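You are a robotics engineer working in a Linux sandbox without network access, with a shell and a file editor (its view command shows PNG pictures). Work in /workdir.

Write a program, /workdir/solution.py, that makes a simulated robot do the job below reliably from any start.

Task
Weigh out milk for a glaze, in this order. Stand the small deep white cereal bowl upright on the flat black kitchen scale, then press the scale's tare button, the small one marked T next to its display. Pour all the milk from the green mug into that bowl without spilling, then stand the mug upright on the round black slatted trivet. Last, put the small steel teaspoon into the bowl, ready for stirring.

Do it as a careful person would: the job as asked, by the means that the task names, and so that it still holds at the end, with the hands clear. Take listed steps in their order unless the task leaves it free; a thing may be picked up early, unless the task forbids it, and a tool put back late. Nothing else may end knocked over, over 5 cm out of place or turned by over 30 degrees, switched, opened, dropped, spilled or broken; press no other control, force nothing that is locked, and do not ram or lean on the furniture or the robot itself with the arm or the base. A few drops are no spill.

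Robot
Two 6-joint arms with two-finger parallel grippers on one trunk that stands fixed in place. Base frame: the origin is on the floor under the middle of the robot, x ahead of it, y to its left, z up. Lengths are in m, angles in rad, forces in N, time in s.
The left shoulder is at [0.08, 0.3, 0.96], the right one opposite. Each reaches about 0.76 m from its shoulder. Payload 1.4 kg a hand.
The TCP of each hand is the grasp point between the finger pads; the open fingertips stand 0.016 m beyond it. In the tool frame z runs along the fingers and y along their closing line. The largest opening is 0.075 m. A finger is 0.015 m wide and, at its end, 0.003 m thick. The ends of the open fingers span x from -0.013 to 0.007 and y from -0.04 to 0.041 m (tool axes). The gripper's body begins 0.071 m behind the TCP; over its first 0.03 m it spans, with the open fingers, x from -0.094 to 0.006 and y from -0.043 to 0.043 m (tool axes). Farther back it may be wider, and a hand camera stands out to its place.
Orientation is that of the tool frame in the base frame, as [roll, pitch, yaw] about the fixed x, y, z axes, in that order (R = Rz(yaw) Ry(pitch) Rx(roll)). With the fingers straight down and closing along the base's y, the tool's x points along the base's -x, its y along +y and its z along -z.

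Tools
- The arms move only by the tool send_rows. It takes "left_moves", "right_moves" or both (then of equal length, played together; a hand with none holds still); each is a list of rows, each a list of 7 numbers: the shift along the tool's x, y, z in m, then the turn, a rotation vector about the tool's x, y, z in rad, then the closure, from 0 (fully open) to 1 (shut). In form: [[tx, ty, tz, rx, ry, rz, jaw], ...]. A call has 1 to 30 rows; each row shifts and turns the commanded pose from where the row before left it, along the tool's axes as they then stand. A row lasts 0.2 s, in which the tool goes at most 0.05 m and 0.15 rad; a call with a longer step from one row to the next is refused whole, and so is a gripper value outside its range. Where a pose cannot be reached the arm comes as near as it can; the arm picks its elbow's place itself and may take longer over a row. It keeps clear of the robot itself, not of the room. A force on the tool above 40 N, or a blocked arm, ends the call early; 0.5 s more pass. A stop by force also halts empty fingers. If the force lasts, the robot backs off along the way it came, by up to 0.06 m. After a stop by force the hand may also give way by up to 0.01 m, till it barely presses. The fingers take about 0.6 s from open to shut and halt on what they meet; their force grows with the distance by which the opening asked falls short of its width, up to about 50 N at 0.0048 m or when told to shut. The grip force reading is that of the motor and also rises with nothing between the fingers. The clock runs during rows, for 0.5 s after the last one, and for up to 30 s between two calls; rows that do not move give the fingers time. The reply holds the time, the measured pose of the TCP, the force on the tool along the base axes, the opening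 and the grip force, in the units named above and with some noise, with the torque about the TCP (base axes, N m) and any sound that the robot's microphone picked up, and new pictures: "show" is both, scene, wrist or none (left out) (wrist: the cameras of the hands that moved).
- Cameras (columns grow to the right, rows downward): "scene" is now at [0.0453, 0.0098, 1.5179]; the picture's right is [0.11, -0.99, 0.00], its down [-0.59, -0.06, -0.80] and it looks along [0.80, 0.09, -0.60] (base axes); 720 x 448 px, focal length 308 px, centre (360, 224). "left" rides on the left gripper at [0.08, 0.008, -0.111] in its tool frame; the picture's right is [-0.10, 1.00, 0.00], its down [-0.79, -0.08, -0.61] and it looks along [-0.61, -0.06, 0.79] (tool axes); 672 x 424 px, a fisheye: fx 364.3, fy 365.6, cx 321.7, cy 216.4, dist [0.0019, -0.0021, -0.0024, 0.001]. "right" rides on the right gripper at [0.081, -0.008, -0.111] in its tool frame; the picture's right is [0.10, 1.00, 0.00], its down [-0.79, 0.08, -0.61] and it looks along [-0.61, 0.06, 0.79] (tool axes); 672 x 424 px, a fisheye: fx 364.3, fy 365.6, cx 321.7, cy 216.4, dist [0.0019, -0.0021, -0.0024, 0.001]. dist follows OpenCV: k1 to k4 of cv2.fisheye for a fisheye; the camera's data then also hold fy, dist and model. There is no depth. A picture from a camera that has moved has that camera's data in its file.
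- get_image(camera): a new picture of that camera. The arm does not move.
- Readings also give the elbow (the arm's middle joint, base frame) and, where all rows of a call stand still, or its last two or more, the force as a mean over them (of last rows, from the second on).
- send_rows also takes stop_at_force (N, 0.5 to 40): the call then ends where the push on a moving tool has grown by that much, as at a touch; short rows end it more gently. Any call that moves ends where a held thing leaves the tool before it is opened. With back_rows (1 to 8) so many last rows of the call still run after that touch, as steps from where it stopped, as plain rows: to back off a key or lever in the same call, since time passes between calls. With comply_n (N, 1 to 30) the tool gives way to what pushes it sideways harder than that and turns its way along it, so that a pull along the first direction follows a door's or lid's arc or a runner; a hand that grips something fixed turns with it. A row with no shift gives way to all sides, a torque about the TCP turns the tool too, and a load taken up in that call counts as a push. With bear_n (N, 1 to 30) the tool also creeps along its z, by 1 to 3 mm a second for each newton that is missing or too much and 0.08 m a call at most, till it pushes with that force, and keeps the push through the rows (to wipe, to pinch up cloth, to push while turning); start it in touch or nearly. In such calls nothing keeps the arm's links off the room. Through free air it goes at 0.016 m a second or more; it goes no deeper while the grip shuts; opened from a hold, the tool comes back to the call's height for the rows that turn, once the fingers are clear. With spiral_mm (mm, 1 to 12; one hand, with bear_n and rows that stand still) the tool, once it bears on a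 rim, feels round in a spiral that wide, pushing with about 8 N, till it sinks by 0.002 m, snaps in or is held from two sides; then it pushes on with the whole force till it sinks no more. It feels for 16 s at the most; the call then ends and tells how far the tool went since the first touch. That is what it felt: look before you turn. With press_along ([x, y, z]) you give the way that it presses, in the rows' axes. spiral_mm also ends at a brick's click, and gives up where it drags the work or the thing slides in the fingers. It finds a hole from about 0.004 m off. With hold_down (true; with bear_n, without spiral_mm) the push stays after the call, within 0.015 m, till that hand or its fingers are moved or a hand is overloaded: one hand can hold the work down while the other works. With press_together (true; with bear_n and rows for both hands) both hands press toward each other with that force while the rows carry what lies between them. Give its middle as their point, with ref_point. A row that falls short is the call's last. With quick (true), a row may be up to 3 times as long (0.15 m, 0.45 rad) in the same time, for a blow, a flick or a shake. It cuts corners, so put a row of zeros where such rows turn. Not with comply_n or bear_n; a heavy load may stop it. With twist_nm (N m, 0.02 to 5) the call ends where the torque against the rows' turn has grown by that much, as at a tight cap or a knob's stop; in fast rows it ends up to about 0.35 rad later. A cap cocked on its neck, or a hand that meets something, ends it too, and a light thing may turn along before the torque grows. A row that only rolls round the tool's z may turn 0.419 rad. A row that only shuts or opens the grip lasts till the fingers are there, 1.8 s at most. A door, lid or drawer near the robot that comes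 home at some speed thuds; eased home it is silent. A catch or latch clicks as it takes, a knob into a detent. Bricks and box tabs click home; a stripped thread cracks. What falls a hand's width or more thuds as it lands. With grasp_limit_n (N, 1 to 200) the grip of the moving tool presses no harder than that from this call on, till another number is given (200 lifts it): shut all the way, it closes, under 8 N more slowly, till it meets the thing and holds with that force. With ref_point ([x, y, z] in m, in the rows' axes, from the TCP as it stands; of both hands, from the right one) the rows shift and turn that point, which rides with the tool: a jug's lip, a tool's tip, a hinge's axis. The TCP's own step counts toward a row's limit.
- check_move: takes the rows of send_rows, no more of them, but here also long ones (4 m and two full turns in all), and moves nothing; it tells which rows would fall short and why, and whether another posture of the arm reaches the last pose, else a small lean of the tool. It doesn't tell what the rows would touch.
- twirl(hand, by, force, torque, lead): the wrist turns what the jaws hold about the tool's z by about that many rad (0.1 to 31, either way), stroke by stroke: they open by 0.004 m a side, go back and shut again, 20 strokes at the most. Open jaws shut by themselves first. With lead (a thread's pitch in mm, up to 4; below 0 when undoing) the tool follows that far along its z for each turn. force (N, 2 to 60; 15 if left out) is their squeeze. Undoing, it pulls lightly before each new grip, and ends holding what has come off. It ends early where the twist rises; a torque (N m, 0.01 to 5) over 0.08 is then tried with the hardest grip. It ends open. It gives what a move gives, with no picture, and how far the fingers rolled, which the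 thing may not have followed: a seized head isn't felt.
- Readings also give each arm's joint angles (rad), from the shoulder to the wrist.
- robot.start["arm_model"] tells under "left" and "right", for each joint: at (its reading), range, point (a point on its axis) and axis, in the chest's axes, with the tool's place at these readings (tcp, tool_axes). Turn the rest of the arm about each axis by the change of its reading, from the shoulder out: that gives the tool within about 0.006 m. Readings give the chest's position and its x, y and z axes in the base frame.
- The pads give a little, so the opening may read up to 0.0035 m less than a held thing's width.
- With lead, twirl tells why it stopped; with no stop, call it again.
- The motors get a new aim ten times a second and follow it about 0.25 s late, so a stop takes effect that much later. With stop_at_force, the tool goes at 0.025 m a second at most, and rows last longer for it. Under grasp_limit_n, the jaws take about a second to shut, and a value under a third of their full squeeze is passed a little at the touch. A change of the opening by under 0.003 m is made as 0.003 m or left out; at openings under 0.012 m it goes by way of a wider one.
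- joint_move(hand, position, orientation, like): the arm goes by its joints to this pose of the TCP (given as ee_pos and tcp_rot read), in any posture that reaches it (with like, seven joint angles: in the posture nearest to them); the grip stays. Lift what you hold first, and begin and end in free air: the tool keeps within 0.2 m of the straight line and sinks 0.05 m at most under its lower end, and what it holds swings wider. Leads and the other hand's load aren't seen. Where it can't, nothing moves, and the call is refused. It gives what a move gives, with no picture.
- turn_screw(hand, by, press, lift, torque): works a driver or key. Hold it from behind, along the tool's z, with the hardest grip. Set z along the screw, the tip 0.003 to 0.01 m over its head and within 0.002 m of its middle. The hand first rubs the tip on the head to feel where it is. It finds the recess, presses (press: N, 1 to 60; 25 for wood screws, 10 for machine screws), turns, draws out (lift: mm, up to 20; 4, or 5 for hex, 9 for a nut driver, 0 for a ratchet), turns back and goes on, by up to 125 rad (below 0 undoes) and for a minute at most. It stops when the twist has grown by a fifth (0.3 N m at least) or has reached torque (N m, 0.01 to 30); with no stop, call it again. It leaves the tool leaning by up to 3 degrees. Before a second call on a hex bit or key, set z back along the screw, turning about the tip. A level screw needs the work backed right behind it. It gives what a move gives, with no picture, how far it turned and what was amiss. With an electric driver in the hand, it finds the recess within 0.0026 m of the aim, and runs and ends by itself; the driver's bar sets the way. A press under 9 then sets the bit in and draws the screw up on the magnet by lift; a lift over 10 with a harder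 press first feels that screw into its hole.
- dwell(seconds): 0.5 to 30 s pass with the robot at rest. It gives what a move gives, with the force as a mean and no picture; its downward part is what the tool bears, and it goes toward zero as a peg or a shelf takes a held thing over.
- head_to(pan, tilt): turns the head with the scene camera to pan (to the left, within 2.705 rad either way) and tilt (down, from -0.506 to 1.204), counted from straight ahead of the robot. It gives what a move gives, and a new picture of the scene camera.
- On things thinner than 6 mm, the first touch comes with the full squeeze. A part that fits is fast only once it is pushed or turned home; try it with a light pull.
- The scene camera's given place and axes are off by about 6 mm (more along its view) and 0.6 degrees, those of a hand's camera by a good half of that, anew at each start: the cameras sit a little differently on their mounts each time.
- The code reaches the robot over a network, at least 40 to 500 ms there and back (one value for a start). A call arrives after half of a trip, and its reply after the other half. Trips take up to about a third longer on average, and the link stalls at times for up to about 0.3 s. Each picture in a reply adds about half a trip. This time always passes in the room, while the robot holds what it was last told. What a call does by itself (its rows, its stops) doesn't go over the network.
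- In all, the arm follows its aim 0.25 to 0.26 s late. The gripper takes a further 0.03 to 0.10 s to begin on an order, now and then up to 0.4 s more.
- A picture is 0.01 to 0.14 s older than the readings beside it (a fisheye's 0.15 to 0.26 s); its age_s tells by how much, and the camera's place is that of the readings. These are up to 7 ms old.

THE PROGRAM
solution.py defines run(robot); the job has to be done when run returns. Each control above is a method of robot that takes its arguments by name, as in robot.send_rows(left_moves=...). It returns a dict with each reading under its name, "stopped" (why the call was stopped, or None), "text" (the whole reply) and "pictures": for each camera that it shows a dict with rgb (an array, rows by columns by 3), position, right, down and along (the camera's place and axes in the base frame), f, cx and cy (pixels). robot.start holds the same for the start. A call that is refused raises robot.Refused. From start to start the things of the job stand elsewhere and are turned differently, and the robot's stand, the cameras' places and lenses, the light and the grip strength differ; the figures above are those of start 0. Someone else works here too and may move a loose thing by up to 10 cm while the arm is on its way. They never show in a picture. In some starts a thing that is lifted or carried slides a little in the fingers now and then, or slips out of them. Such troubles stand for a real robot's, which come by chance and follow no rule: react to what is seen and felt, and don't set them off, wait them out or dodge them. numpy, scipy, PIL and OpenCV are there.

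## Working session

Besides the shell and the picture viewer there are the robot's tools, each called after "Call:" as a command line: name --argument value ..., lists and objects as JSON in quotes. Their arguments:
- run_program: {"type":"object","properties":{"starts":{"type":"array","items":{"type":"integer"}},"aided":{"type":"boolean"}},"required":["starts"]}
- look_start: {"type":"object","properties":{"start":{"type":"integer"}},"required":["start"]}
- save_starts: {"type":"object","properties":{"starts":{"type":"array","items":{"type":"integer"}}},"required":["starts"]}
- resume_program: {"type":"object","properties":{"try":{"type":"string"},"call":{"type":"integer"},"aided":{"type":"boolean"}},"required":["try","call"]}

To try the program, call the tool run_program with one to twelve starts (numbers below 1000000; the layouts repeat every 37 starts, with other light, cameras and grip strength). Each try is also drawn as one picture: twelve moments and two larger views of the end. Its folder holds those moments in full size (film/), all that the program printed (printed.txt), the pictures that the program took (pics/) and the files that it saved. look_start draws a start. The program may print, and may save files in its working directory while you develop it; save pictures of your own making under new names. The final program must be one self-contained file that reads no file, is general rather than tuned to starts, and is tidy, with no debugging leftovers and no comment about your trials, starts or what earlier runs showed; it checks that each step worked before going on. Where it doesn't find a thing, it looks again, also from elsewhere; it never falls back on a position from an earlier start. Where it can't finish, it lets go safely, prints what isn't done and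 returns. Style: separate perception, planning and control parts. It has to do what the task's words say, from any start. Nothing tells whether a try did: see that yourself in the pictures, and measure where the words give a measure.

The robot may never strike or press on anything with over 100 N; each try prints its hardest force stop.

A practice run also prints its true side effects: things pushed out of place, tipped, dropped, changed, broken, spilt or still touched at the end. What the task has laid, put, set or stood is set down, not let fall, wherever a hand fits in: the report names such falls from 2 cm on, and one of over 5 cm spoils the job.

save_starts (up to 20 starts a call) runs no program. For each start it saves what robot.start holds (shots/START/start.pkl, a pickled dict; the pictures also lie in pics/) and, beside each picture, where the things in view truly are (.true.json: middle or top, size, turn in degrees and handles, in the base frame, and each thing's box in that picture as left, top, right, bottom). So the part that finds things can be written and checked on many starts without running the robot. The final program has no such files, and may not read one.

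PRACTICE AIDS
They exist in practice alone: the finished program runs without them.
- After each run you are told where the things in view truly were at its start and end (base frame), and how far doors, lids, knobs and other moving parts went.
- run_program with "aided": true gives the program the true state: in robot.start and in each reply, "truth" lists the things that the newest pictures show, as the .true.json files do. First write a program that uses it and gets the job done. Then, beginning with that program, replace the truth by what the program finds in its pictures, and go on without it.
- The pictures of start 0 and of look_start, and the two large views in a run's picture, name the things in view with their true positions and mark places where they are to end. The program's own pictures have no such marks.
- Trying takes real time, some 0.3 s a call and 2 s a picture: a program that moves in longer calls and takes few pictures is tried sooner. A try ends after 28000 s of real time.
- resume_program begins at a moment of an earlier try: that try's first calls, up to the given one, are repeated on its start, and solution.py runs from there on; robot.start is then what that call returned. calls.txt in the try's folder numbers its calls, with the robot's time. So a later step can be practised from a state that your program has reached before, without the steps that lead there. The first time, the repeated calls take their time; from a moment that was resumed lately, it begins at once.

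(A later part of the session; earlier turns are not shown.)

```bash
cd /workdir; ls; wc -l src/*; cat src/a_base.py src/d_plan.py
```

```text
__pycache__
ck
dev
pics
runs
shots
solution.py
src
start0
  264 src/a_base.py
  512 src/b_see.py
  100 src/c_find.py
  412 src/d_plan.py
  186 src/e_ctl.py
  406 src/f_job.py
 1880 total
"""Weigh out milk for a glaze.

The left arm stands the bowl on the scale and presses tare. The right arm turns the mug until it can
take it by the handle, pours the milk and stands the mug on the trivet. The left arm then lays the
teaspoon into the bowl. Each step is checked, and begun afresh after a setback.

Parts: geometry, perception, planning, control, and the job that strings them together.
"""

from itertools import product

import cv2
import numpy as np
from scipy.spatial.transform import Rotation

rad = np.radians
UP = np.array([0.0, 0.0, 1.0])
SIDES = ("left", "right")
OUTLINED = ("scale", "trivet", "bowl", "mug")

# Sizes of the things (m). A thing's frame lies in the middle of its foot.
TABLE_Z = 0.88
BOWL_R, BOWL_H = 0.075, 0.068
BOWL_WALL = np.array([[0.030, 0.0], [0.053, 0.018], [0.063, 0.032], [0.070, 0.050], [0.075, 0.068]])
SCALE_W, SCALE_D, SCALE_H = 0.169, 0.2195, 0.018
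DISPLAY_AT, DISPLAY_W, DISPLAY_D = np.array([0.0, -0.0856, SCALE_H]), 0.0604, 0.025
BUTTON = np.array([0.055, -0.0858, 0.021])
MUG_R, MUG_H = 0.039, 0.095
MUG_HANDLE = np.array([[0.043, 0, 0.077], [0.052, 0, 0.083], [0.061, 0, 0.080], [0.068, 0, 0.071],
                       [0.072, 0, 0.058], [0.070, 0, 0.045], [0.064, 0, 0.034], [0.055, 0, 0.024],
                       [0.045, 0, 0.019]])
TRIVET_R, TRIVET_H = 0.090, 0.018
FOOT_R = {"bowl": 0.030, "mug": 0.036, "spoon": 0.0}
# Along the spoon, from the end of its handle to its tip: place, half width and height.
SPOON = 0.001 * np.array([[-70, 2, 2], [-62, 5, 2], [-40, 4.7, 3.5], [-20, 3.5, 7.5], [0, 2.5, 11], [18, 1.8, 13],
                          [24, 3, 12], [30, 10, 11], [38, 13.5, 10], [47, 14.5, 10], [56, 13, 10], [64, 9, 10],
                          [70, 2, 10]])

# The hand, in tool axes.
FULL_OPENING = 0.075
FINGER_EDGE = 0.001 * np.array([[3, 24.5, -50], [3, 21, -40], [3, 12.6, -20], [3, 8.6, -10], [3, 6.2, 0],
                                [3, 3.7, 14], [3, 2.5, 17.5], [2, 0, 17.5], [-13, 0, 12], [-23, 0, 0],
                                [-35, 0, -20], [-46, 0, -36], [-50, 0, -50]])


class Setback(Exception):
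    """Something did not go as planned, and the step has to be begun afresh."""


# ======================================================================================
# Geometry
# ======================================================================================

def norm(v):
    return float(np.linalg.norm(v))


def unit(v):
    return np.asarray(v, float) / norm(v)


def wrap(angle):
    return (angle + np.pi) % (2 * np.pi) - np.pi


def turn(vector):
    return Rotation.from_rotvec(vector).as_matrix()


def turn_of(matrix):
    return Rotation.from_matrix(matrix).as_rotvec()


def heading(angle):
    return np.array([np.cos(angle), np.sin(angle), 0.0])


def azimuth(v):
    return float(np.arctan2(v[1], v[0]))


def arc(radius, z, start, end, count, closed=False):
    a = np.linspace(start, end, count, endpoint=not closed)
    return np.column_stack([radius * np.cos(a), radius * np.sin(a), np.full(count, z)])


def circle(radius, z, count):
    return arc(radius, z, 0, 2 * np.pi, count, closed=True)


def spread(points, count, closed=True):
    """Evenly spaced points along a polyline."""
    points = np.vstack([points, points[:1]]) if closed else np.asarray(points)
    s = np.r_[0, np.cumsum(np.linalg.norm(np.diff(points, axis=0), axis=1))]
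    t = (np.arange(count) + 0.5) / count * s[-1]
    return np.column_stack([np.interp(t, s, column) for column in points.T])


def rounded_rectangle(width, depth, corner, z):
    signs = [(1, 1), (-1, 1), (-1, -1), (1, -1)]
    return np.vstack([arc(corner, z, k * np.pi / 2, (k + 1) * np.pi / 2, 7)
                      + [sx * (width / 2 - corner), sy * (depth / 2 - corner), 0]
                      for k, (sx, sy) in enumerate(signs)])


class Pose:
    """A rigid transform. Twists are six numbers in base axes: a turn, then a shift."""

    def __init__(self, p, R=None):
        self.p = np.array(p, float)
        self.R = np.eye(3) if R is None else np.array(R, float)

    def __matmul__(self, other):
        if isinstance(other, Pose):
            return Pose(self.p + self.R @ other.p, self.R @ other.R)
        return np.asarray(other) @ self.R.T + self.p

    def inverse(self):
        return Pose(-self.R.T @ self.p, self.R.T)

    def shifted(self, shift):
        return Pose(self.p + shift, self.R)

    def turned(self, vector, about):
        Q = turn(vector)
        return Pose(about + Q @ (self.p - about), Q @ self.R)

    def twisted(self, twist):
        return Pose(self.p + twist[3:], turn(twist[:3]) @ self.R)

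    def twist_to(self, other):
        return np.r_[turn_of(other.R @ self.R.T), other.p - self.p]

    def toward(self, other, share):
        return self.twisted(share * self.twist_to(other))

    @property
    def yaw(self):
        return azimuth(self.R[:, 0])

    @property
    def tilt(self):
        return float(np.arccos(np.clip(self.R[2, 2], -1, 1)))


def upright(p, yaw=0.0):
    return Pose(p, turn(UP * yaw))


def tool_at(p, bearing, pitch, roll=0.0, point=(0, 0, 0)):
    """The tool pose with `point` (tool axes) at p and the fingers along `bearing`, `pitch`
    below level. With no roll they close sideways and the camera hangs below them."""
    z = np.cos(pitch) * heading(bearing) - np.sin(pitch) * UP
    y = heading(bearing + np.pi / 2)
    R = np.column_stack([np.cross(y, z), y, z]) @ turn([0, 0, roll])
    return Pose(p - R @ np.asarray(point, float), R)


def distance_to(name, pose, points):
    """How far points lie outside a thing, taken as a simple solid."""
    if name == "handle":
        return np.linalg.norm(points[..., None, :] - pose @ MUG_HANDLE, axis=-1).min(-1) - 0.007
    x, y, z = np.moveaxis(pose.inverse() @ points, -1, 0)
    if name == "scale":
        aside, top = np.maximum(np.abs(x) - SCALE_W / 2, np.abs(y) - SCALE_D / 2), SCALE_H
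    elif name == "bowl":
        aside, top = np.hypot(x, y) - np.interp(z, BOWL_WALL[:, 1], BOWL_WALL[:, 0]), BOWL_H
    elif name == "trivet":
        aside, top = np.hypot(x, y) - TRIVET_R, TRIVET_H
    elif name == "mug":
        aside, top = np.hypot(x, y) - MUG_R, MUG_H
    else:
        aside, top = np.hypot(np.maximum(np.abs(x) - 0.056, 0), y) - SPOON[:, 1].max(), SPOON[:, 2].max()
    beyond = np.maximum(z - top, -z)
    return np.where((aside > 0) & (beyond > 0), np.hypot(aside, beyond), np.maximum(aside, beyond))


class Kinematics:
    """Closed-form model of one arm, with its measures taken from the robot's own arm model."""

    MOVING = [0, 1, 3, 4, 5, 6]

    def __init__(self, start, side):
        model = start["arm_model"][side]
        at, points, self.limits = (np.array(model[key])[self.MOVING] for key in ("at", "point", "range"))
        self.sign = 1 if side == "left" else -1
        self.base = np.array(start["chest position"]) + [points[0, 0], points[0, 1], points[1, 2]]
        upper, fore = points[2] - points[1], points[3] - points[2]
        self.offset = norm((points[1] - points[0])[:2])
        self.upper, self.fore = norm(upper), norm(fore)
        self.straight = at[2] - np.arccos(unit(upper) @ unit(fore))
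        in_tool = (points - model["tcp"]) @ np.array(model["tool_axes"]).T
        self.wrist = np.array([in_tool[5, 0], 0.0, in_tool[4, 2]])
        self.link = in_tool[4, 2] - in_tool[3, 2]

    def chain(self, q):
        """Shoulder, elbow, wrist joint and wrist centre, then the tool's pose."""
        out = heading(-self.sign * q[0])
        pitch = q[1] + q[2] + q[3]

        def leaning(angle):
            return np.sin(angle) * out + np.cos(angle) * UP

        joints = self.base + np.cumsum([self.offset * out, self.upper * leaning(q[1]),
                                        self.fore * leaning(q[1] + q[2] - self.straight),
                                        self.link * leaning(pitch)], axis=0)
        swing, roll = self.sign * (q[4] - np.pi / 2), -self.sign * q[5]
        z = np.cos(swing) * leaning(pitch) + np.sin(swing) * np.array([-out[1], out[0], 0.0])
        x = leaning(pitch + np.pi / 2)
        y = np.cross(z, x)
        c, s = np.cos(roll), np.sin(roll)
        R = np.column_stack([c * x + s * y, c * y - s * x, z])
        return joints, Pose(joints[3] - R @ self.wrist, R)

    def pose(self, q):
        return self.chain(q)[1]

    def solve(self, pose):
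        """The joint angles, and how much farther the arm could stretch (below 0: out of reach)."""
        centre = pose @ self.wrist - self.base
        bearing = azimuth(centre)
        out, side = heading(bearing), heading(bearing + np.pi / 2)
        z = pose.R[:, 2]
        pitch = wrap(np.arctan2(z @ out, z[2]) - np.pi / 2) + np.pi / 2
        swing = np.arcsin(np.clip(z @ side, -1, 1))
        r = centre @ out - self.offset - self.link * np.sin(pitch)
        h = centre[2] - self.link * np.cos(pitch)
        span = np.hypot(r, h)
        bend = np.arccos(np.clip((span ** 2 - self.upper ** 2 - self.fore ** 2)
                                 / (2 * self.upper * self.fore), -1, 1))
        lift = np.arctan2(r, h) - np.arctan2(self.fore * np.sin(bend), self.upper + self.fore * np.cos(bend))
        x = np.cos(pitch) * out - np.sin(pitch) * UP
        roll = np.arctan2(z @ np.cross(x, pose.R[:, 0]), pose.R[:, 0] @ x)
        q = np.array([-self.sign * bearing, lift, bend + self.straight, pitch - lift - bend - self.straight,
                      np.pi / 2 + self.sign * swing, -self.sign * roll])
        return q, self.upper + self.fore - span

    def room(self, q):
        """The least angle that is left to a joint's end."""
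        return min(np.min(q - self.limits[:, 0]), np.min(self.limits[:, 1] - q))

    def jacobian(self, q):
        joints, tool = self.chain(q)
        out = heading(-self.sign * q[0])
        side = np.array([-out[1], out[0], 0.0])
        pitch = q[1] + q[2] + q[3]
        axes = np.array([-self.sign * UP, side, side, side,
                         self.sign * (np.sin(pitch) * UP - np.cos(pitch) * out), -self.sign * tool.R[:, 2]])
        origins = np.vstack([self.base, joints, joints[3]])
        return np.vstack([axes.T, np.cross(axes, tool.p - origins).T])

    def bearing(self, p):
        return azimuth(p - self.base)

    def distance(self, p):
        return norm((p - self.base)[:2])


def read_pose(reply, side):
    return Pose(reply[side + "_ee_pos"], Rotation.from_euler("xyz", reply[side + "_tcp_rot"]).as_matrix())


def read_joints(reply, side):
    return np.array(reply[side + "_joint angles"])[Kinematics.MOVING]


# ======================================================================================
# Planning
# ======================================================================================

# Near full stretch a loaded arm swings and jerks, so it keeps this much of its length in hand.
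LOADED_SLACK = 0.02


def hand_spheres(opening):
    """Spheres (x, y, z, radius in tool axes) that outline a hand."""
    finger = np.array([[-0.003, 0.002, 0.013, 0.004], [-0.001, 0.003, 0.0, 0.004], [-0.017, 0.003, 0.0, 0.004],
                       [-0.003, 0.007, -0.02, 0.007], [-0.028, 0.006, -0.02, 0.007], [-0.046, 0.008, -0.034, 0.008],
                       [-0.008, 0.013, -0.052, 0.013], [-0.036, 0.012, -0.052, 0.013], [-0.062, 0.012, -0.052, 0.013],
                       [-0.083, 0.012, -0.058, 0.013]]) + [0, opening / 2, 0, 0]
    body = [[x, y, -0.086, 0.015] for x in (-0.08, -0.044, -0.008) for y in (-0.035, 0.0, 0.035)]
    camera = [[0.088, -0.012, -0.12, 0.016], [0.088, 0.012, -0.12, 0.016], [0.05, 0, -0.117, 0.01]]
    wrist = [[-0.044, 0, z, 0.038] for z in (-0.13, -0.17, -0.2)]
    return np.vstack([finger, finger * [1, -1, 1, 1], body, camera, wrist])


def thing_spheres(name, pose, swell=0.0):
    """Spheres that outline a thing at a pose."""
    if name == "spoon":
        return np.column_stack([pose @ (SPOON * [1, 0, 1]), SPOON[:, 1] + swell])
    rings = BOWL_WALL if name == "bowl" else [(MUG_R, z) for z in np.linspace(0, MUG_H, 9)]
    points = pose @ np.vstack([circle(radius, z, 16) for radius, z in rings])
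    return np.column_stack([points, np.full(len(points), swell)])


def stood_off(pose, share=1.0):
    """The pose from which the fingers come in to a grasp, or that share of the way to it."""
    return pose.shifted(share * (0.012 * UP - 0.042 * pose.R[:, 2]))


class Planner:
    """Tells which poses one arm can take, how much room the hand has there, and how it gets there."""

    def __init__(self, side, belief):
        self.side, self.belief, self.kinematics = side, belief, belief.kinematics[side]

    def pose_at(self, q):
        read = self.kinematics.pose(q)
        return read.twisted(self.belief.hand_errors(self.side, q, read.R) @ self.belief.mean)

    def joints(self, pose):
        """The motor angles that truly put the hand at this pose, and the stretch that is left."""
        q, slack = self.kinematics.solve(pose)
        for _ in range(2 if slack > -0.04 else 0):
            error = self.belief.hand_errors(self.side, q, pose.R) @ self.belief.mean
            q, slack = self.kinematics.solve(pose.twisted(-error))
        return q, slack

    def margin(self, pose):
        """About how far the pose lies inside the arm's range (m)."""
        q, slack = self.joints(pose)
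        return min(slack, 0.15 * (self.kinematics.room(q) - 0.03))

    def forearm_room(self, pose):
        """How far the wrist end of the forearm stays above the table and the flat things on it."""
        return self.kinematics.chain(self.joints(pose)[0])[0][2, 2] - TABLE_Z - 0.07

    def pulled_in(self, pose, slack=0.005):
        """The pose, drawn level toward the shoulder and tipped up as far as the arm's length and its wrist ask."""
        for _ in range(5):
            q, spare = self.joints(pose)
            missing, overbent = max(slack - spare, 0), max(q[3] - self.kinematics.limits[3, 1] + 0.04, 0)
            if missing < 1e-4 and overbent < 1e-3:
                break
            out = heading(self.kinematics.bearing(pose @ self.kinematics.wrist))
            pose = pose.turned(0.35 * overbent * np.cross(out, UP), pose.p).shifted(-missing * out)
        return pose

    def clearance(self, pose, spheres, ignore=()):
        return float(np.min(self.belief.gaps(pose @ spheres[:, :3], ignore) - spheres[:, 3]))

    def route(self, start, goal, opening, level=False):
        """Poses by way of which the hand and its load get to the goal clear of everything: along
        straight lines where the load has to stay level, else by the joints."""
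        spheres, load = hand_spheres(opening), self.belief.carried(self.side)
        if load:
            spheres = np.vstack([spheres, thing_spheres(load, self.belief.in_hand(load))])
        wanted, climb, slack = (0.025, 0.2, LOADED_SLACK) if level else (0.03, 0.1, 0.005)
< truncated lines 366-413 >
...)
    kept = now.yaw + plan.kinematics.bearing(spot) - plan.kinematics.bearing(now.p)

    def hand_for(yaw, lean):
        pose = upright(spot, yaw) @ in_hand.inverse()
        across = heading(azimuth(pose.R[:, 2]) + np.pi / 2)
        return pose.turned(lean * across, spot).shifted(FOOT_R[name] * np.sin(lean) * UP)

    def margin_of(pose):
        return min(0.4 * plan.margin(pose) + 0.011, plan.clearance(pose, hand_spheres(0.045)) - 0.004)

    for lean in rad([0, 5, 10, 15, 20, 25, 30]):
        poses = [hand_for(kept + aside, lean) for aside in rad(sorted(range(-90, 91, 6), key=abs))]
        if any(margin_of(pose) > 0 for pose in poses):
            break
    return first_fitting(poses, margin_of, 0.014, f"set the {name} down")


# ---- the bowl and the scale

BOWL_OPENING = 0.036
FINGERTIP = np.array([0.0, 0.0, 0.0175])


def bowl_spot(belief):
    """The middle of the scale's plate, or a little nearer to the arms where that is far for them."""
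    spot, shift = belief.thing("scale") @ [0, 0.008, SCALE_H], np.zeros(3)
    for side, easy_reach in (("right", 0.74), ("left", 0.68)):
        arm = belief.kinematics[side]
        shift -= max(arm.distance(spot + shift) - easy_reach, 0) * heading(arm.bearing(spot))
    return spot + shift * 0.03 / max(norm(shift), 0.03)


def rim_pinch(around, lean, flare=rad(18), depth=0.027, wall=0.004):
    """The pose, in the bowl's frame, that pinches its wall at an angle round it, leaning along the rim."""
    out = heading(around)
    down, along = -np.sin(flare) * out - np.cos(flare) * UP, np.sign(lean) * np.cross(UP, out)
    cos, sin = np.cos(lean), abs(np.sin(lean))
    x, z = sin * down - cos * along, cos * down + sin * along
    R = np.column_stack([x, np.cross(z, x), z])
    chord = depth * sin / cos + 0.015 * cos
    radius = (BOWL_R + np.sqrt((BOWL_R - wall) ** 2 - (chord / 2) ** 2)) / 2
    corner = BOWL_H * UP + radius * out + depth * down + (depth * sin / cos - chord / 2) * along
    return Pose(corner - R @ [0.003, 0, 0.017], R)


def plan_bowl_grasp(plan, spot):
    """The most upright pinch, in the bowl's frame, with which the arm also reaches the spot."""
    bowl = plan.belief.thing("bowl")
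    bearing = plan.kinematics.bearing(bowl.p)
    placed_at = upright(spot, bowl.yaw + plan.kinematics.bearing(spot) - bearing)
    choices = product((10, 20, 30, 37, 44, 50, 56, 62), (0, 20, 35, 50, 65, 80), (1, -1))
    grasps = (rim_pinch(bearing - bowl.yaw + np.pi + sign * rad(aside), sign * rad(lean)) for lean, aside, sign in choices)

    def margin_of(grasp):
        poses = bowl @ grasp, placed_at @ grasp, placed_at.shifted(0.02 * UP) @ grasp
        room = min(plan.clearance(pose, hand_spheres(BOWL_OPENING), ["bowl"]) for pose in poses[:2])
        return min(room - 0.005, *map(plan.margin, poses))

    return first_fitting(grasps, margin_of, 0.008, "carry the bowl to the scale")


def plan_press(plans):
    """The side of the arm that is to press the tare button, and the pose, in the scale's frame, at
    which its shut fingers just touch it."""
    scale = plans[0].belief.thing("scale")
    button = scale @ BUTTON
    choices = product((54, 50, 46), plans, (0, 15, -15, 30, -30), (-80, 80))
    presses = ((plan, tool_at(button, plan.kinematics.bearing(button) + rad(swing), rad(pitch), rad(roll), FINGERTIP))
               for pitch, plan, swing, roll in choices)

    def margin_of(press):
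        plan, pose = press
        room = plan.clearance(pose, hand_spheres(0.0), ["scale", "table"])
        return min(room, plan.margin(pose.shifted(0.015 * UP)) + 0.005)

    plan, pose = first_fitting(presses, margin_of, 0.016, "reach the tare button")
    return plan.side, scale.inverse() @ pose


# ---- the mug

MUG_OPENING = 0.045
HANDLE_PITCHES = rad([27, 30, 24, 35])
# Pinches of the wall, from the firmest to the one that reaches farthest: pitch, and how far the tips pass the axis.
PINCHES = [(rad(28), 0.005), (rad(22), 0.005), (rad(17), 0.005), (rad(15), 0.0), (rad(13), -0.005),
           (rad(13), -0.009), (rad(13), -0.013)]


def handle_grasp(pitch):
    """The pose, in the mug's frame, that takes it by the handle. The fingertips stand against its wall
    under the handle's upper root, which keeps it from pivoting, and the camera stays off the table."""
    return tool_at(np.array([0.057, 0, max(0.051, 0.025 + 0.088 * np.cos(pitch) - 0.12 * np.sin(pitch))]), np.pi, pitch)


def wall_pinch(bearing, side, pitch, ahead):
    """The pose, in the mug's frame, that pinches its wall just under the rim, on its left (1) or right (-1)."""
    corner = (MUG_H - 0.004 - 0.015 * pitch) * UP + turn(UP * bearing) @ [ahead, side * (MUG_R - 0.004), 0]
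    return tool_at(corner, bearing, pitch, point=(0.003, 0, 0.017))


def room_at_mug(plan, pose):
    """The room that the hand has to take a pose at the mug, and to come in to it."""
    room = plan.margin(pose) + 0.003
    for stage in (pose, stood_off(pose)) if room > 0 else ():
        room = min(room, plan.clearance(stage, hand_spheres(MUG_OPENING), ["mug", "handle"]))
    return room


def plan_handle_grasp(plan, mug):
    """A grasp by the handle for the mug at this pose, or None."""
    if np.cos(mug.yaw - plan.kinematics.bearing(mug.p)) > -0.2:
        return None
    return next((grasp for grasp in map(handle_grasp, HANDLE_PITCHES) if room_at_mug(plan, mug @ grasp) > 0.007), None)


def mug_places(plan):
    """Free places near the mug that lie amid the other things, and so on the table."""
    belief, mug = plan.belief, plan.belief.thing("mug")
    feet = [belief.thing(name) @ circle(radius, 0, 12) for name, radius in
            (("scale", SCALE_W / 2), ("trivet", TRIVET_R), ("mug", MUG_R), ("spoon", 0.015)) if name in belief.resting()]
    hull = cv2.convexHull(np.vstack(feet)[:, :2].astype(np.float32))
    out = heading(plan.kinematics.bearing(mug.p))
    places = [mug.p - back * out + aside * np.cross(UP, out)
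              for back, aside in product(np.arange(0, 0.16, 0.025), np.arange(-0.075, 0.08, 0.025))]

    def free(place):
        way = mug.p + np.linspace(0, 1, 9)[:, None] * (place - mug.p) + 0.012 * UP
        gaps = plan.belief.gaps(way, ["mug", "handle", "table"]) - MUG_R
        inside = cv2.pointPolygonTest(hull, place[:2].tolist(), True)
        return gaps.min() >= min(gaps[0] - 0.001, 0.012) and gaps[-1] > 0.012 and inside > MUG_R

    return [mug.p] + [place for place in places if norm(place - mug.p) > 0.001 and free(place)]


def plan_mug_turn(plan):
    """The next pinch (in the mug's frame) and the pose to slide the mug to with it, on the shortest
    way to a mug whose handle can be taken. Angles are counted in steps from the handle."""
    mug, step, steps = plan.belief.thing("mug"), rad(10), np.arange(36)
    handle = np.column_stack([MUG_HANDLE[1:-1], np.full(len(MUG_HANDLE) - 2, 0.007)])

    def clears_handle(k, side):
        return np.abs(wrap(k * step + side * np.pi / 2)) > rad(55)

    def room(place, k, side, pinch):
        return room_at_mug(plan, upright(place, mug.yaw) @ wall_pinch(k * step, side, *pinch))

    def facing(place):
        return steps[np.cos(mug.yaw + steps * step - plan.kinematics.bearing(place)) > 0.2]

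    def handle_is_free(pose):
        return plan.clearance(pose, handle, ["mug", "handle", "table"]) > 0.004

    def effort_left(place):
        """For each turn of the mug, the number of pinches that it would still need at this place."""
        poses = [upright(place, mug.yaw + k * step) for k in steps]
        fits = np.array([plan_handle_grasp(plan, pose) is not None for pose in poses])
        effort = np.where(fits, 0.15 * sum(~np.roll(fits, shift) for shift in (-2, -1, 1, 2)), np.inf)
        ways = {side: [k for k in facing(place) if room(place, k, side, PINCHES[1]) > 0.013] for side in (1, -1)}
        for _, side in product(range(4 if all(map(handle_is_free, poses)) else 0), ways):
            for a, b in product(ways[side], repeat=2):
                effort = np.minimum(effort, np.where(clears_handle(a - steps, side), 1, np.inf) + np.roll(effort, a - b))
        return effort

    def slides_freely(pinch, goal, least):
        poses = (mug.toward(goal, share) for share in np.linspace(1, 0, 9)[:-1])
        return all(room_at_mug(plan, pose @ pinch) > least and handle_is_free(pose) for pose in poses)

    picks = [(wall_pinch(a * step, side, *pinch), rank, min(room(mug.p, a, side, pinch), 0.012))
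             for a, side, (rank, pinch) in product(facing(mug.p), (1, -1), enumerate(PINCHES)) if clears_handle(a, side)]
    least = min(0.008, max(spare for _, _, spare in picks) - 0.001)
    options = []
    for place in mug_places(plan):
        effort, way = effort_left(place), norm(place - mug.p)
        for (pinch, rank, spare), k in product(picks, range(-14, 15)):
            if spare > max(least, -0.005) and np.isfinite(effort[k]) and (k or way):
                cost = effort[k] + 1.5 * way + 0.01 * abs(k) + 0.15 * rank - 50 * spare
                options.append((cost, pinch, spare, upright(place, mug.yaw + k * step)))
    for _, pinch, spare, goal in sorted(options, key=lambda option: option[0]):
        if slides_freely(pinch, goal, spare - 0.002):
            return pinch, goal
    raise Setback("there is no way to turn the mug's handle toward the hand")


class Pour:
    """A way to tip the mug to the left over the bowl. The lip moves in over the rim as the mug
    tips, and stays as low as the room between mug and bowl allows."""

    READY, TOP = rad(45), rad(116)
    TILTS, BACK = rad([0, 20, 40, 70, 116]), [0.105, 0.07, 0.045, 0.035, 0.015]
    HEIGHTS = np.arange(0.02, 0.13, 0.004)

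    def __init__(self, plan, in_hand):
        self.plan, self.in_hand = plan, in_hand
        self.margin, self.short, self.lip, self.ways = -np.inf, 0.0, 0.0, (0.0, 0.0)
        for short in (0.0, 0.01, 0.02, 0.03):
            for lip in rad([-90, -80, -100, -70, -110, -60]):
                margins, ways = zip(*(self.best_way(tilt, short, lip) for tilt in (self.READY, self.TOP)))
                if min(margins) > self.margin + 0.001:
                    self.margin, self.short, self.lip, self.ways = min(margins), short, lip, ways
            if self.margin > 0.008:
                break

    def best_way(self, tilt, short, lip):
        """The margin of reach at one tilt, and the direction of pouring that gives it."""
        def margin_of(way):
            pose = self.pose_for(tilt, short, lip, way)
            rooms = self.plan.margin(pose), self.plan.joints(pose)[1] - LOADED_SLACK + 0.005, self.plan.forearm_room(pose)
            return min(*rooms, 0.015) - 0.002 * abs(way - np.pi / 2)

        return max((margin_of(way), way) for way in rad(np.arange(45, 136, 15)))

    def pose_for(self, tilt, short, lip, way):
        bowl = self.plan.belief.thing("bowl")
        bearing = self.plan.kinematics.bearing(bowl.p)
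        toward = heading(bearing + way)
        R = turn(np.cross(UP, toward) * tilt) @ turn(UP * (bearing + way - lip))
        at = bowl.p + BOWL_H * UP - np.interp(tilt, self.TILTS, self.BACK) * toward - short * heading(bearing)
        pose = Pose(at - R @ (MUG_R * heading(lip) + MUG_H * UP), R) @ self.in_hand.inverse()
        spheres = np.vstack([hand_spheres(0.014), thing_spheres("mug", self.in_hand, 0.006)])
        points = pose @ spheres[:, :3] + self.HEIGHTS[:, None, None] * UP
        room = np.min(self.plan.belief.gaps(points, ["mug", "handle", "spoon"]) - spheres[:, 3], axis=1)
        return pose.shifted(np.interp(0.012, np.maximum.accumulate(room), self.HEIGHTS) * UP)

    def pose(self, tilt):
        """The hand's pose at a tilt, for the mug as it now sits in the fingers."""
        self.in_hand = self.plan.belief.in_hand("mug")
        short = self.short + np.interp(tilt, [0.0, self.READY], [0.035, 0.0])
        return self.pose_for(tilt, short, self.lip, np.interp(tilt, [self.READY, self.TOP], self.ways))


# ---- the spoon

SPOON_OPENING = 0.023
SPOON_RELEASE = 0.02
SPOON_HELD_AT = 0.007
FINGER_END = np.array([[-0.008, 0.0, 0.018], [0.007, 0.0, 0.018]])


def plan_spoon_grasp(plan):
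    """The pose, in the spoon's frame, that has the shut fingers' ends on the table under its arched handle.
    The finger toward the robot should be the higher one and close to the spoon, or it may catch on the table's edge."""
    spoon = plan.belief.thing("spoon")
    safe_side, place = 8 * np.sin(spoon.yaw), np.array([SPOON_HELD_AT, -0.002 * np.sin(spoon.yaw), 0.0])
    choices = sorted(product((12, 20, 28), range(-32, 33, 4), range(-24, 25, 4)),
                     key=lambda c: 0.7 * abs(c[0] - 12) + abs(c[1] - safe_side) + 0.7 * abs(c[2]))
    turns = (turn(UP * rad(skew)) @ turn([rad(aside), 0, 0]) @ turn([0, -rad(lean), 0]) @ np.diag([1, -1, -1])
             for lean, aside, skew in choices)
    grasps = (Pose(place - np.r_[0.011 * R[:2, 2], min(FINGER_END @ R[2])], R) for R in turns)

    def margin_of(grasp):
        room = plan.clearance(spoon @ grasp, hand_spheres(SPOON_OPENING), ["spoon", "table"])
        return min(room, plan.margin(spoon @ grasp), plan.margin((spoon @ grasp).shifted(0.01 * UP)) + 0.003)

    return first_fitting(grasps, margin_of, 0.006, "take the spoon")


def plan_spoon_rest(plan):
    """The hand's pose, in the bowl's frame, at which the held spoon lies as flat in the bowl as the fingers allow."""
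    bowl, in_hand = plan.belief.thing("bowl"), plan.belief.in_hand("spoon")
    bearing, shaft = plan.kinematics.bearing(bowl.p), spread(SPOON * [1, 0, 1], 40, closed=False)
    wall = bowl @ np.vstack([circle(radius - 0.002, z, 72) for radius, z in [*spread(BOWL_WALL[2:], 6, False), BOWL_WALL[-1]]])
    hand, options = hand_spheres(SPOON_RELEASE), []
    for swing, pitch, roll in product(range(-45, 46, 15), range(0, 56, 6), range(-105, 106, 5)):
        pose = tool_at(bowl.p + 0.013 * UP, bearing + rad(swing), rad(pitch), rad(roll), in_hand @ shaft[-1])
        along = (pose @ in_hand).R[:, 0]
        slope = np.arctan2(-along[2], norm(along[:2]))
        for past in (0.02, 0.01, 0.0, -0.01) if rad(32) < slope < rad(60) else ():
            options.append((slope - 4 * past + 0.1 * abs(rad(swing)), pose.shifted(past * unit(along * [1, 1, 0]))))

    def off_wall(points):
        return np.linalg.norm(points[:, None] - wall, axis=-1).min(1) - 0.002

    def margin_of(pose):
        room = min(plan.margin(pose), plan.margin(pose.shifted(0.05 * UP)) + 0.01)
        for stage in (pose, pose.shifted(-0.015 * pose.R[:, 2])) if room > 0 else ():
            room = min(room, np.min(off_wall(stage @ hand[:, :3]) - hand[:, 3]), plan.clearance(stage, hand, ["bowl"]))
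        return min(room, off_wall(pose @ in_hand @ shaft).min() + 0.003) if room > 0 else room

    poses = (pose for _, pose in sorted(options, key=lambda option: option[0]))
    return bowl.inverse() @ first_fitting(poses, margin_of, 0.008, "lay the spoon into the bowl")
```

```bash
cd /workdir; cat src/e_ctl.py
```

```text
# ======================================================================================
# Control
# ======================================================================================

class Link:
    """The robot, with its newest readings and the sounds heard so far."""

    def __init__(self, robot):
        self.robot, self.reply, self.sounds = robot, robot.start, []
        self.halted = False

    def call(self, tool, **arguments):
        try:
            reply = getattr(self.robot, tool)(**arguments)
        except self.robot.Refused as refusal:
            self.halted = True
            raise Setback(f"{tool} was refused: {refusal}") from refusal
        self.sounds.append(reply.get("heard") or "")
        self.reply = {**self.reply, **reply}
        if reply.get("stopped"):
            self.halted = True
            raise Setback(f"{tool} was stopped: {reply['stopped']}")


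class Arm:
    """Moves one hand through true poses. The joints are soft and stick, so the command leads the
    aim by the friction, by the sag under a load, and by whatever else the readings show."""

    FRICTION = rad([0.15, 0.8, 0.65, 0.5, 0.33, 0.33])
    SOFTNESS = 1 / np.array([80, 80, 80, 10, 10, 10])
    BENDING = np.array([0, -0.5, 1, -0.5, 0, 0])
    LEAST_BEND = 0.24
    ROW_TIME = 0.2
    HEAVY, LANDING = 2.5, 0.008

    def __init__(self, side, link, belief):
        self.side, self.link, self.belief = side, link, belief
        self.plan = Planner(side, belief)
        self.kinematics = self.plan.kinematics
        self.closure, self.opened = 0.0, FULL_OPENING
        self.weight, self.weight_at = 0.0, np.zeros(3)
        self.catch_up()

    def catch_up(self):
        """Start from the readings, as after a stop: the command is then where the joints would be without load."""
        self.aim = self.kinematics.solve(read_pose(self.link.reply, self.side))[0]
        self.weight = max(self.weight, 0.0)
        self.command = self.kinematics.pose(self.aim - self.weight * self.sag(self.aim))
        self.lead, self.bias = np.zeros(6), np.zeros(6)
        self.parked = False

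    def lose_load(self):
        """Go on without a load that has left the fingers: the hand has then risen to its command."""
        self.aim, self.weight = self.kinematics.solve(self.command)[0], 0.0
        self.lead, self.bias = np.zeros(6), np.zeros(6)

    def anchor(self):
        """Give the present command outright, so that rows again start from a known one."""
        self.link.call("joint_move", hand=self.side, position=self.command.p.tolist(),
                       orientation=Rotation.from_matrix(self.command.R).as_euler("xyz").tolist())

    @property
    def opening(self):
        return self.link.reply[self.side + "_opening"]

    @property
    def pose(self):
        """Where the hand truly is."""
        return self.belief.hand(self.side)

    @property
    def aimed(self):
        """Where the hand is meant to be."""
        return self.plan.pose_at(self.aim)

    def sag(self, q):
        """How far the joints give for each newton that the hand carries."""
        lever = self.kinematics.pose(q).R @ self.weight_at
        return self.SOFTNESS * (self.kinematics.jacobian(q).T @ np.r_[np.cross(lever, -UP), -UP])

    def weigh(self):
        """The load on the hand, reckoned from how far the joints hang from their aim. How the elbow
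        is bent is left out, since that hardly moves the hand when the arm is stretched."""
        patterns = np.column_stack([self.sag(self.aim), self.BENDING]) / self.FRICTION[:, None]
        hang = (read_joints(self.link.reply, self.side) - self.aim - self.bias) / self.FRICTION
        return float(np.clip(self.weight + np.linalg.lstsq(patterns, hang, rcond=None)[0][0], 2.2, 5.5))

    def rows_through(self, path, weight=None, rows_each=1):
        """Rows along a path of joint angles, over which the load made up for changes to `weight`."""
        rows = []
        weights = np.linspace(self.weight, self.weight if weight is None else weight, len(path) + 1)[1:]
        for q, self.weight in zip(path, weights):
            self.lead = np.clip(self.lead + 3 * (q - self.aim), -self.FRICTION, self.FRICTION)
            self.bias *= np.exp(-norm(q - self.aim) / 0.5)
            self.aim = q
            motors = q + self.lead + self.bias - self.weight * self.sag(q)
            motors += max(self.kinematics.straight + self.LEAST_BEND - motors[2], 0) * self.BENDING
            motors = np.clip(motors, *(self.kinematics.limits + [0.01, -0.01]).T)
            origin, goal = self.command, self.kinematics.pose(motors)
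            twist = origin.twist_to(goal)
            count = rows_each + int(max(norm(twist[:3]) / 0.145, norm(twist[3:]) / 0.048))
            for k in range(1, count + 1):
                target = origin.toward(goal, k / count)
                step = self.command.inverse() @ target
                rows.append([*step.p.tolist(), *turn_of(step.R).tolist(), self.closure])
                self.command = target
        return rows

    def send(self, rows, **options):
        for first in range(0, len(rows), 30):
            self.link.call("send_rows", **{self.side + "_moves": rows[first:first + 30]}, **options)

    def follow(self, pose_at, speed, turn_rate, in_joints=False, weight=None):
        """Follow a path, given as a function of the share done, with a gentle start and end. A heavy load
        comes to rest from above: after a rise it hangs so far under the command that it passes for blocked."""
        weight = self.weight if weight is None else weight
        as_pose = self.kinematics.pose if in_joints else (lambda pose: pose)
        probes = [as_pose(pose_at(share)) for share in np.linspace(0, 1, 9)]
        twists = np.array([a.twist_to(b) for a, b in zip(probes, probes[1:])])
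        seconds = max(np.linalg.norm(twists[:, 3:], axis=1).sum() / speed,
                      np.linalg.norm(twists[:, :3], axis=1).sum() / turn_rate, abs(weight - self.weight) / 2.5)
        count = int(np.ceil(seconds / self.ROW_TIME)) + 1
        pace = np.minimum(np.minimum(np.arange(count) + 0.7, np.arange(count)[::-1] + 0.7), 3.0)
        shares = np.cumsum(pace) / pace.sum()
        path, landing = [pose_at(share) for share in shares], []
        if weight > self.HEAVY and path[-1].p[2] > probes[-3].p[2] - 0.002:
            landing = [path[-1].shifted(share * self.LANDING * UP) for share in (0.85, 0.55, 0.25, 0.0)]
            path = [pose.shifted(share * self.LANDING * UP) for pose, share in zip(path, shares)]
        if not in_joints:
            path, landing = ([self.plan.joints(self.plan.pulled_in(pose))[0] for pose in part] for part in (path, landing))
        self.parked = False
        self.send(self.rows_through(path, weight) + self.rows_through(landing))

    def line(self, goal, speed=0.07, turn_rate=0.4, weight=None):
        origin = self.aimed
        self.follow(lambda share: origin.toward(goal, share), speed, turn_rate, weight=weight)

    def travel(self, goal, speed=0.17):
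        """Go to a pose by the joints, round whatever stands in the way."""
        for stop in self.plan.route(self.aimed, goal, self.opening):
            origin, target = self.aim, self.plan.joints(stop)[0]
            self.follow(lambda share: origin + share * (target - origin), speed, 3.3 * speed, in_joints=True)

    def carry(self, goal):
        """Go to a pose along straight lines, which keep the load level."""
        for stop in self.plan.route(self.aimed, goal, self.opening, level=True):
            self.line(stop, weight=self.weigh())

    def settle(self, goal, tolerance=0.002):
        """Creep until the readings put the hand at the goal; each try may miss it by a little more."""
        goal = self.plan.pulled_in(goal)
        for allowed in tolerance * np.array([1.0, 1.3, 2.0, 2.5]):
            twist = self.pose.twist_to(goal)
            if norm(twist[3:]) < allowed and norm(twist[:3]) < 12 * allowed:
                break
            target = self.plan.joints(goal)[0]
            J = self.kinematics.jacobian(target) * np.array([0.15] * 3 + [1.0] * 3)[:, None]
            error = np.linalg.solve(J.T @ J + 0.015 ** 2 * np.eye(6), J.T @ np.r_[0.15 * twist[:3], twist[3:]])
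            reverse = (error * self.lead < 0) & (np.abs(error) > 0.003)
            self.bias = np.clip(self.bias + error - (target - self.aim), -self.FRICTION - 0.005, self.FRICTION + 0.005)
            self.lead = np.where(reverse, -0.4 * self.lead, self.lead)
            self.send(self.rows_through([target], rows_each=3))

    def expect_load(self, at):
        self.weight_at = self.aimed.inverse() @ at

    def bear(self, weight):
        """Where the hand is, take up a light load; below 0 the hand presses down."""
        self.line(self.aimed, weight=weight)

    def grip(self, opening, force=200):
        self.closure = float(np.clip(1 - opening / FULL_OPENING, 0, 1))
        self.send([[0.0] * 6 + [self.closure]] * 2, grasp_limit_n=force)

    def open(self, opening):
        """Set the opening that the fingers come with, and go back to when they let go."""
        self.opened = opening
        self.grip(opening)

    def park(self):
        if not self.parked:
            self.travel(self.plan.parking())
            self.anchor()
            self.parked = True
```

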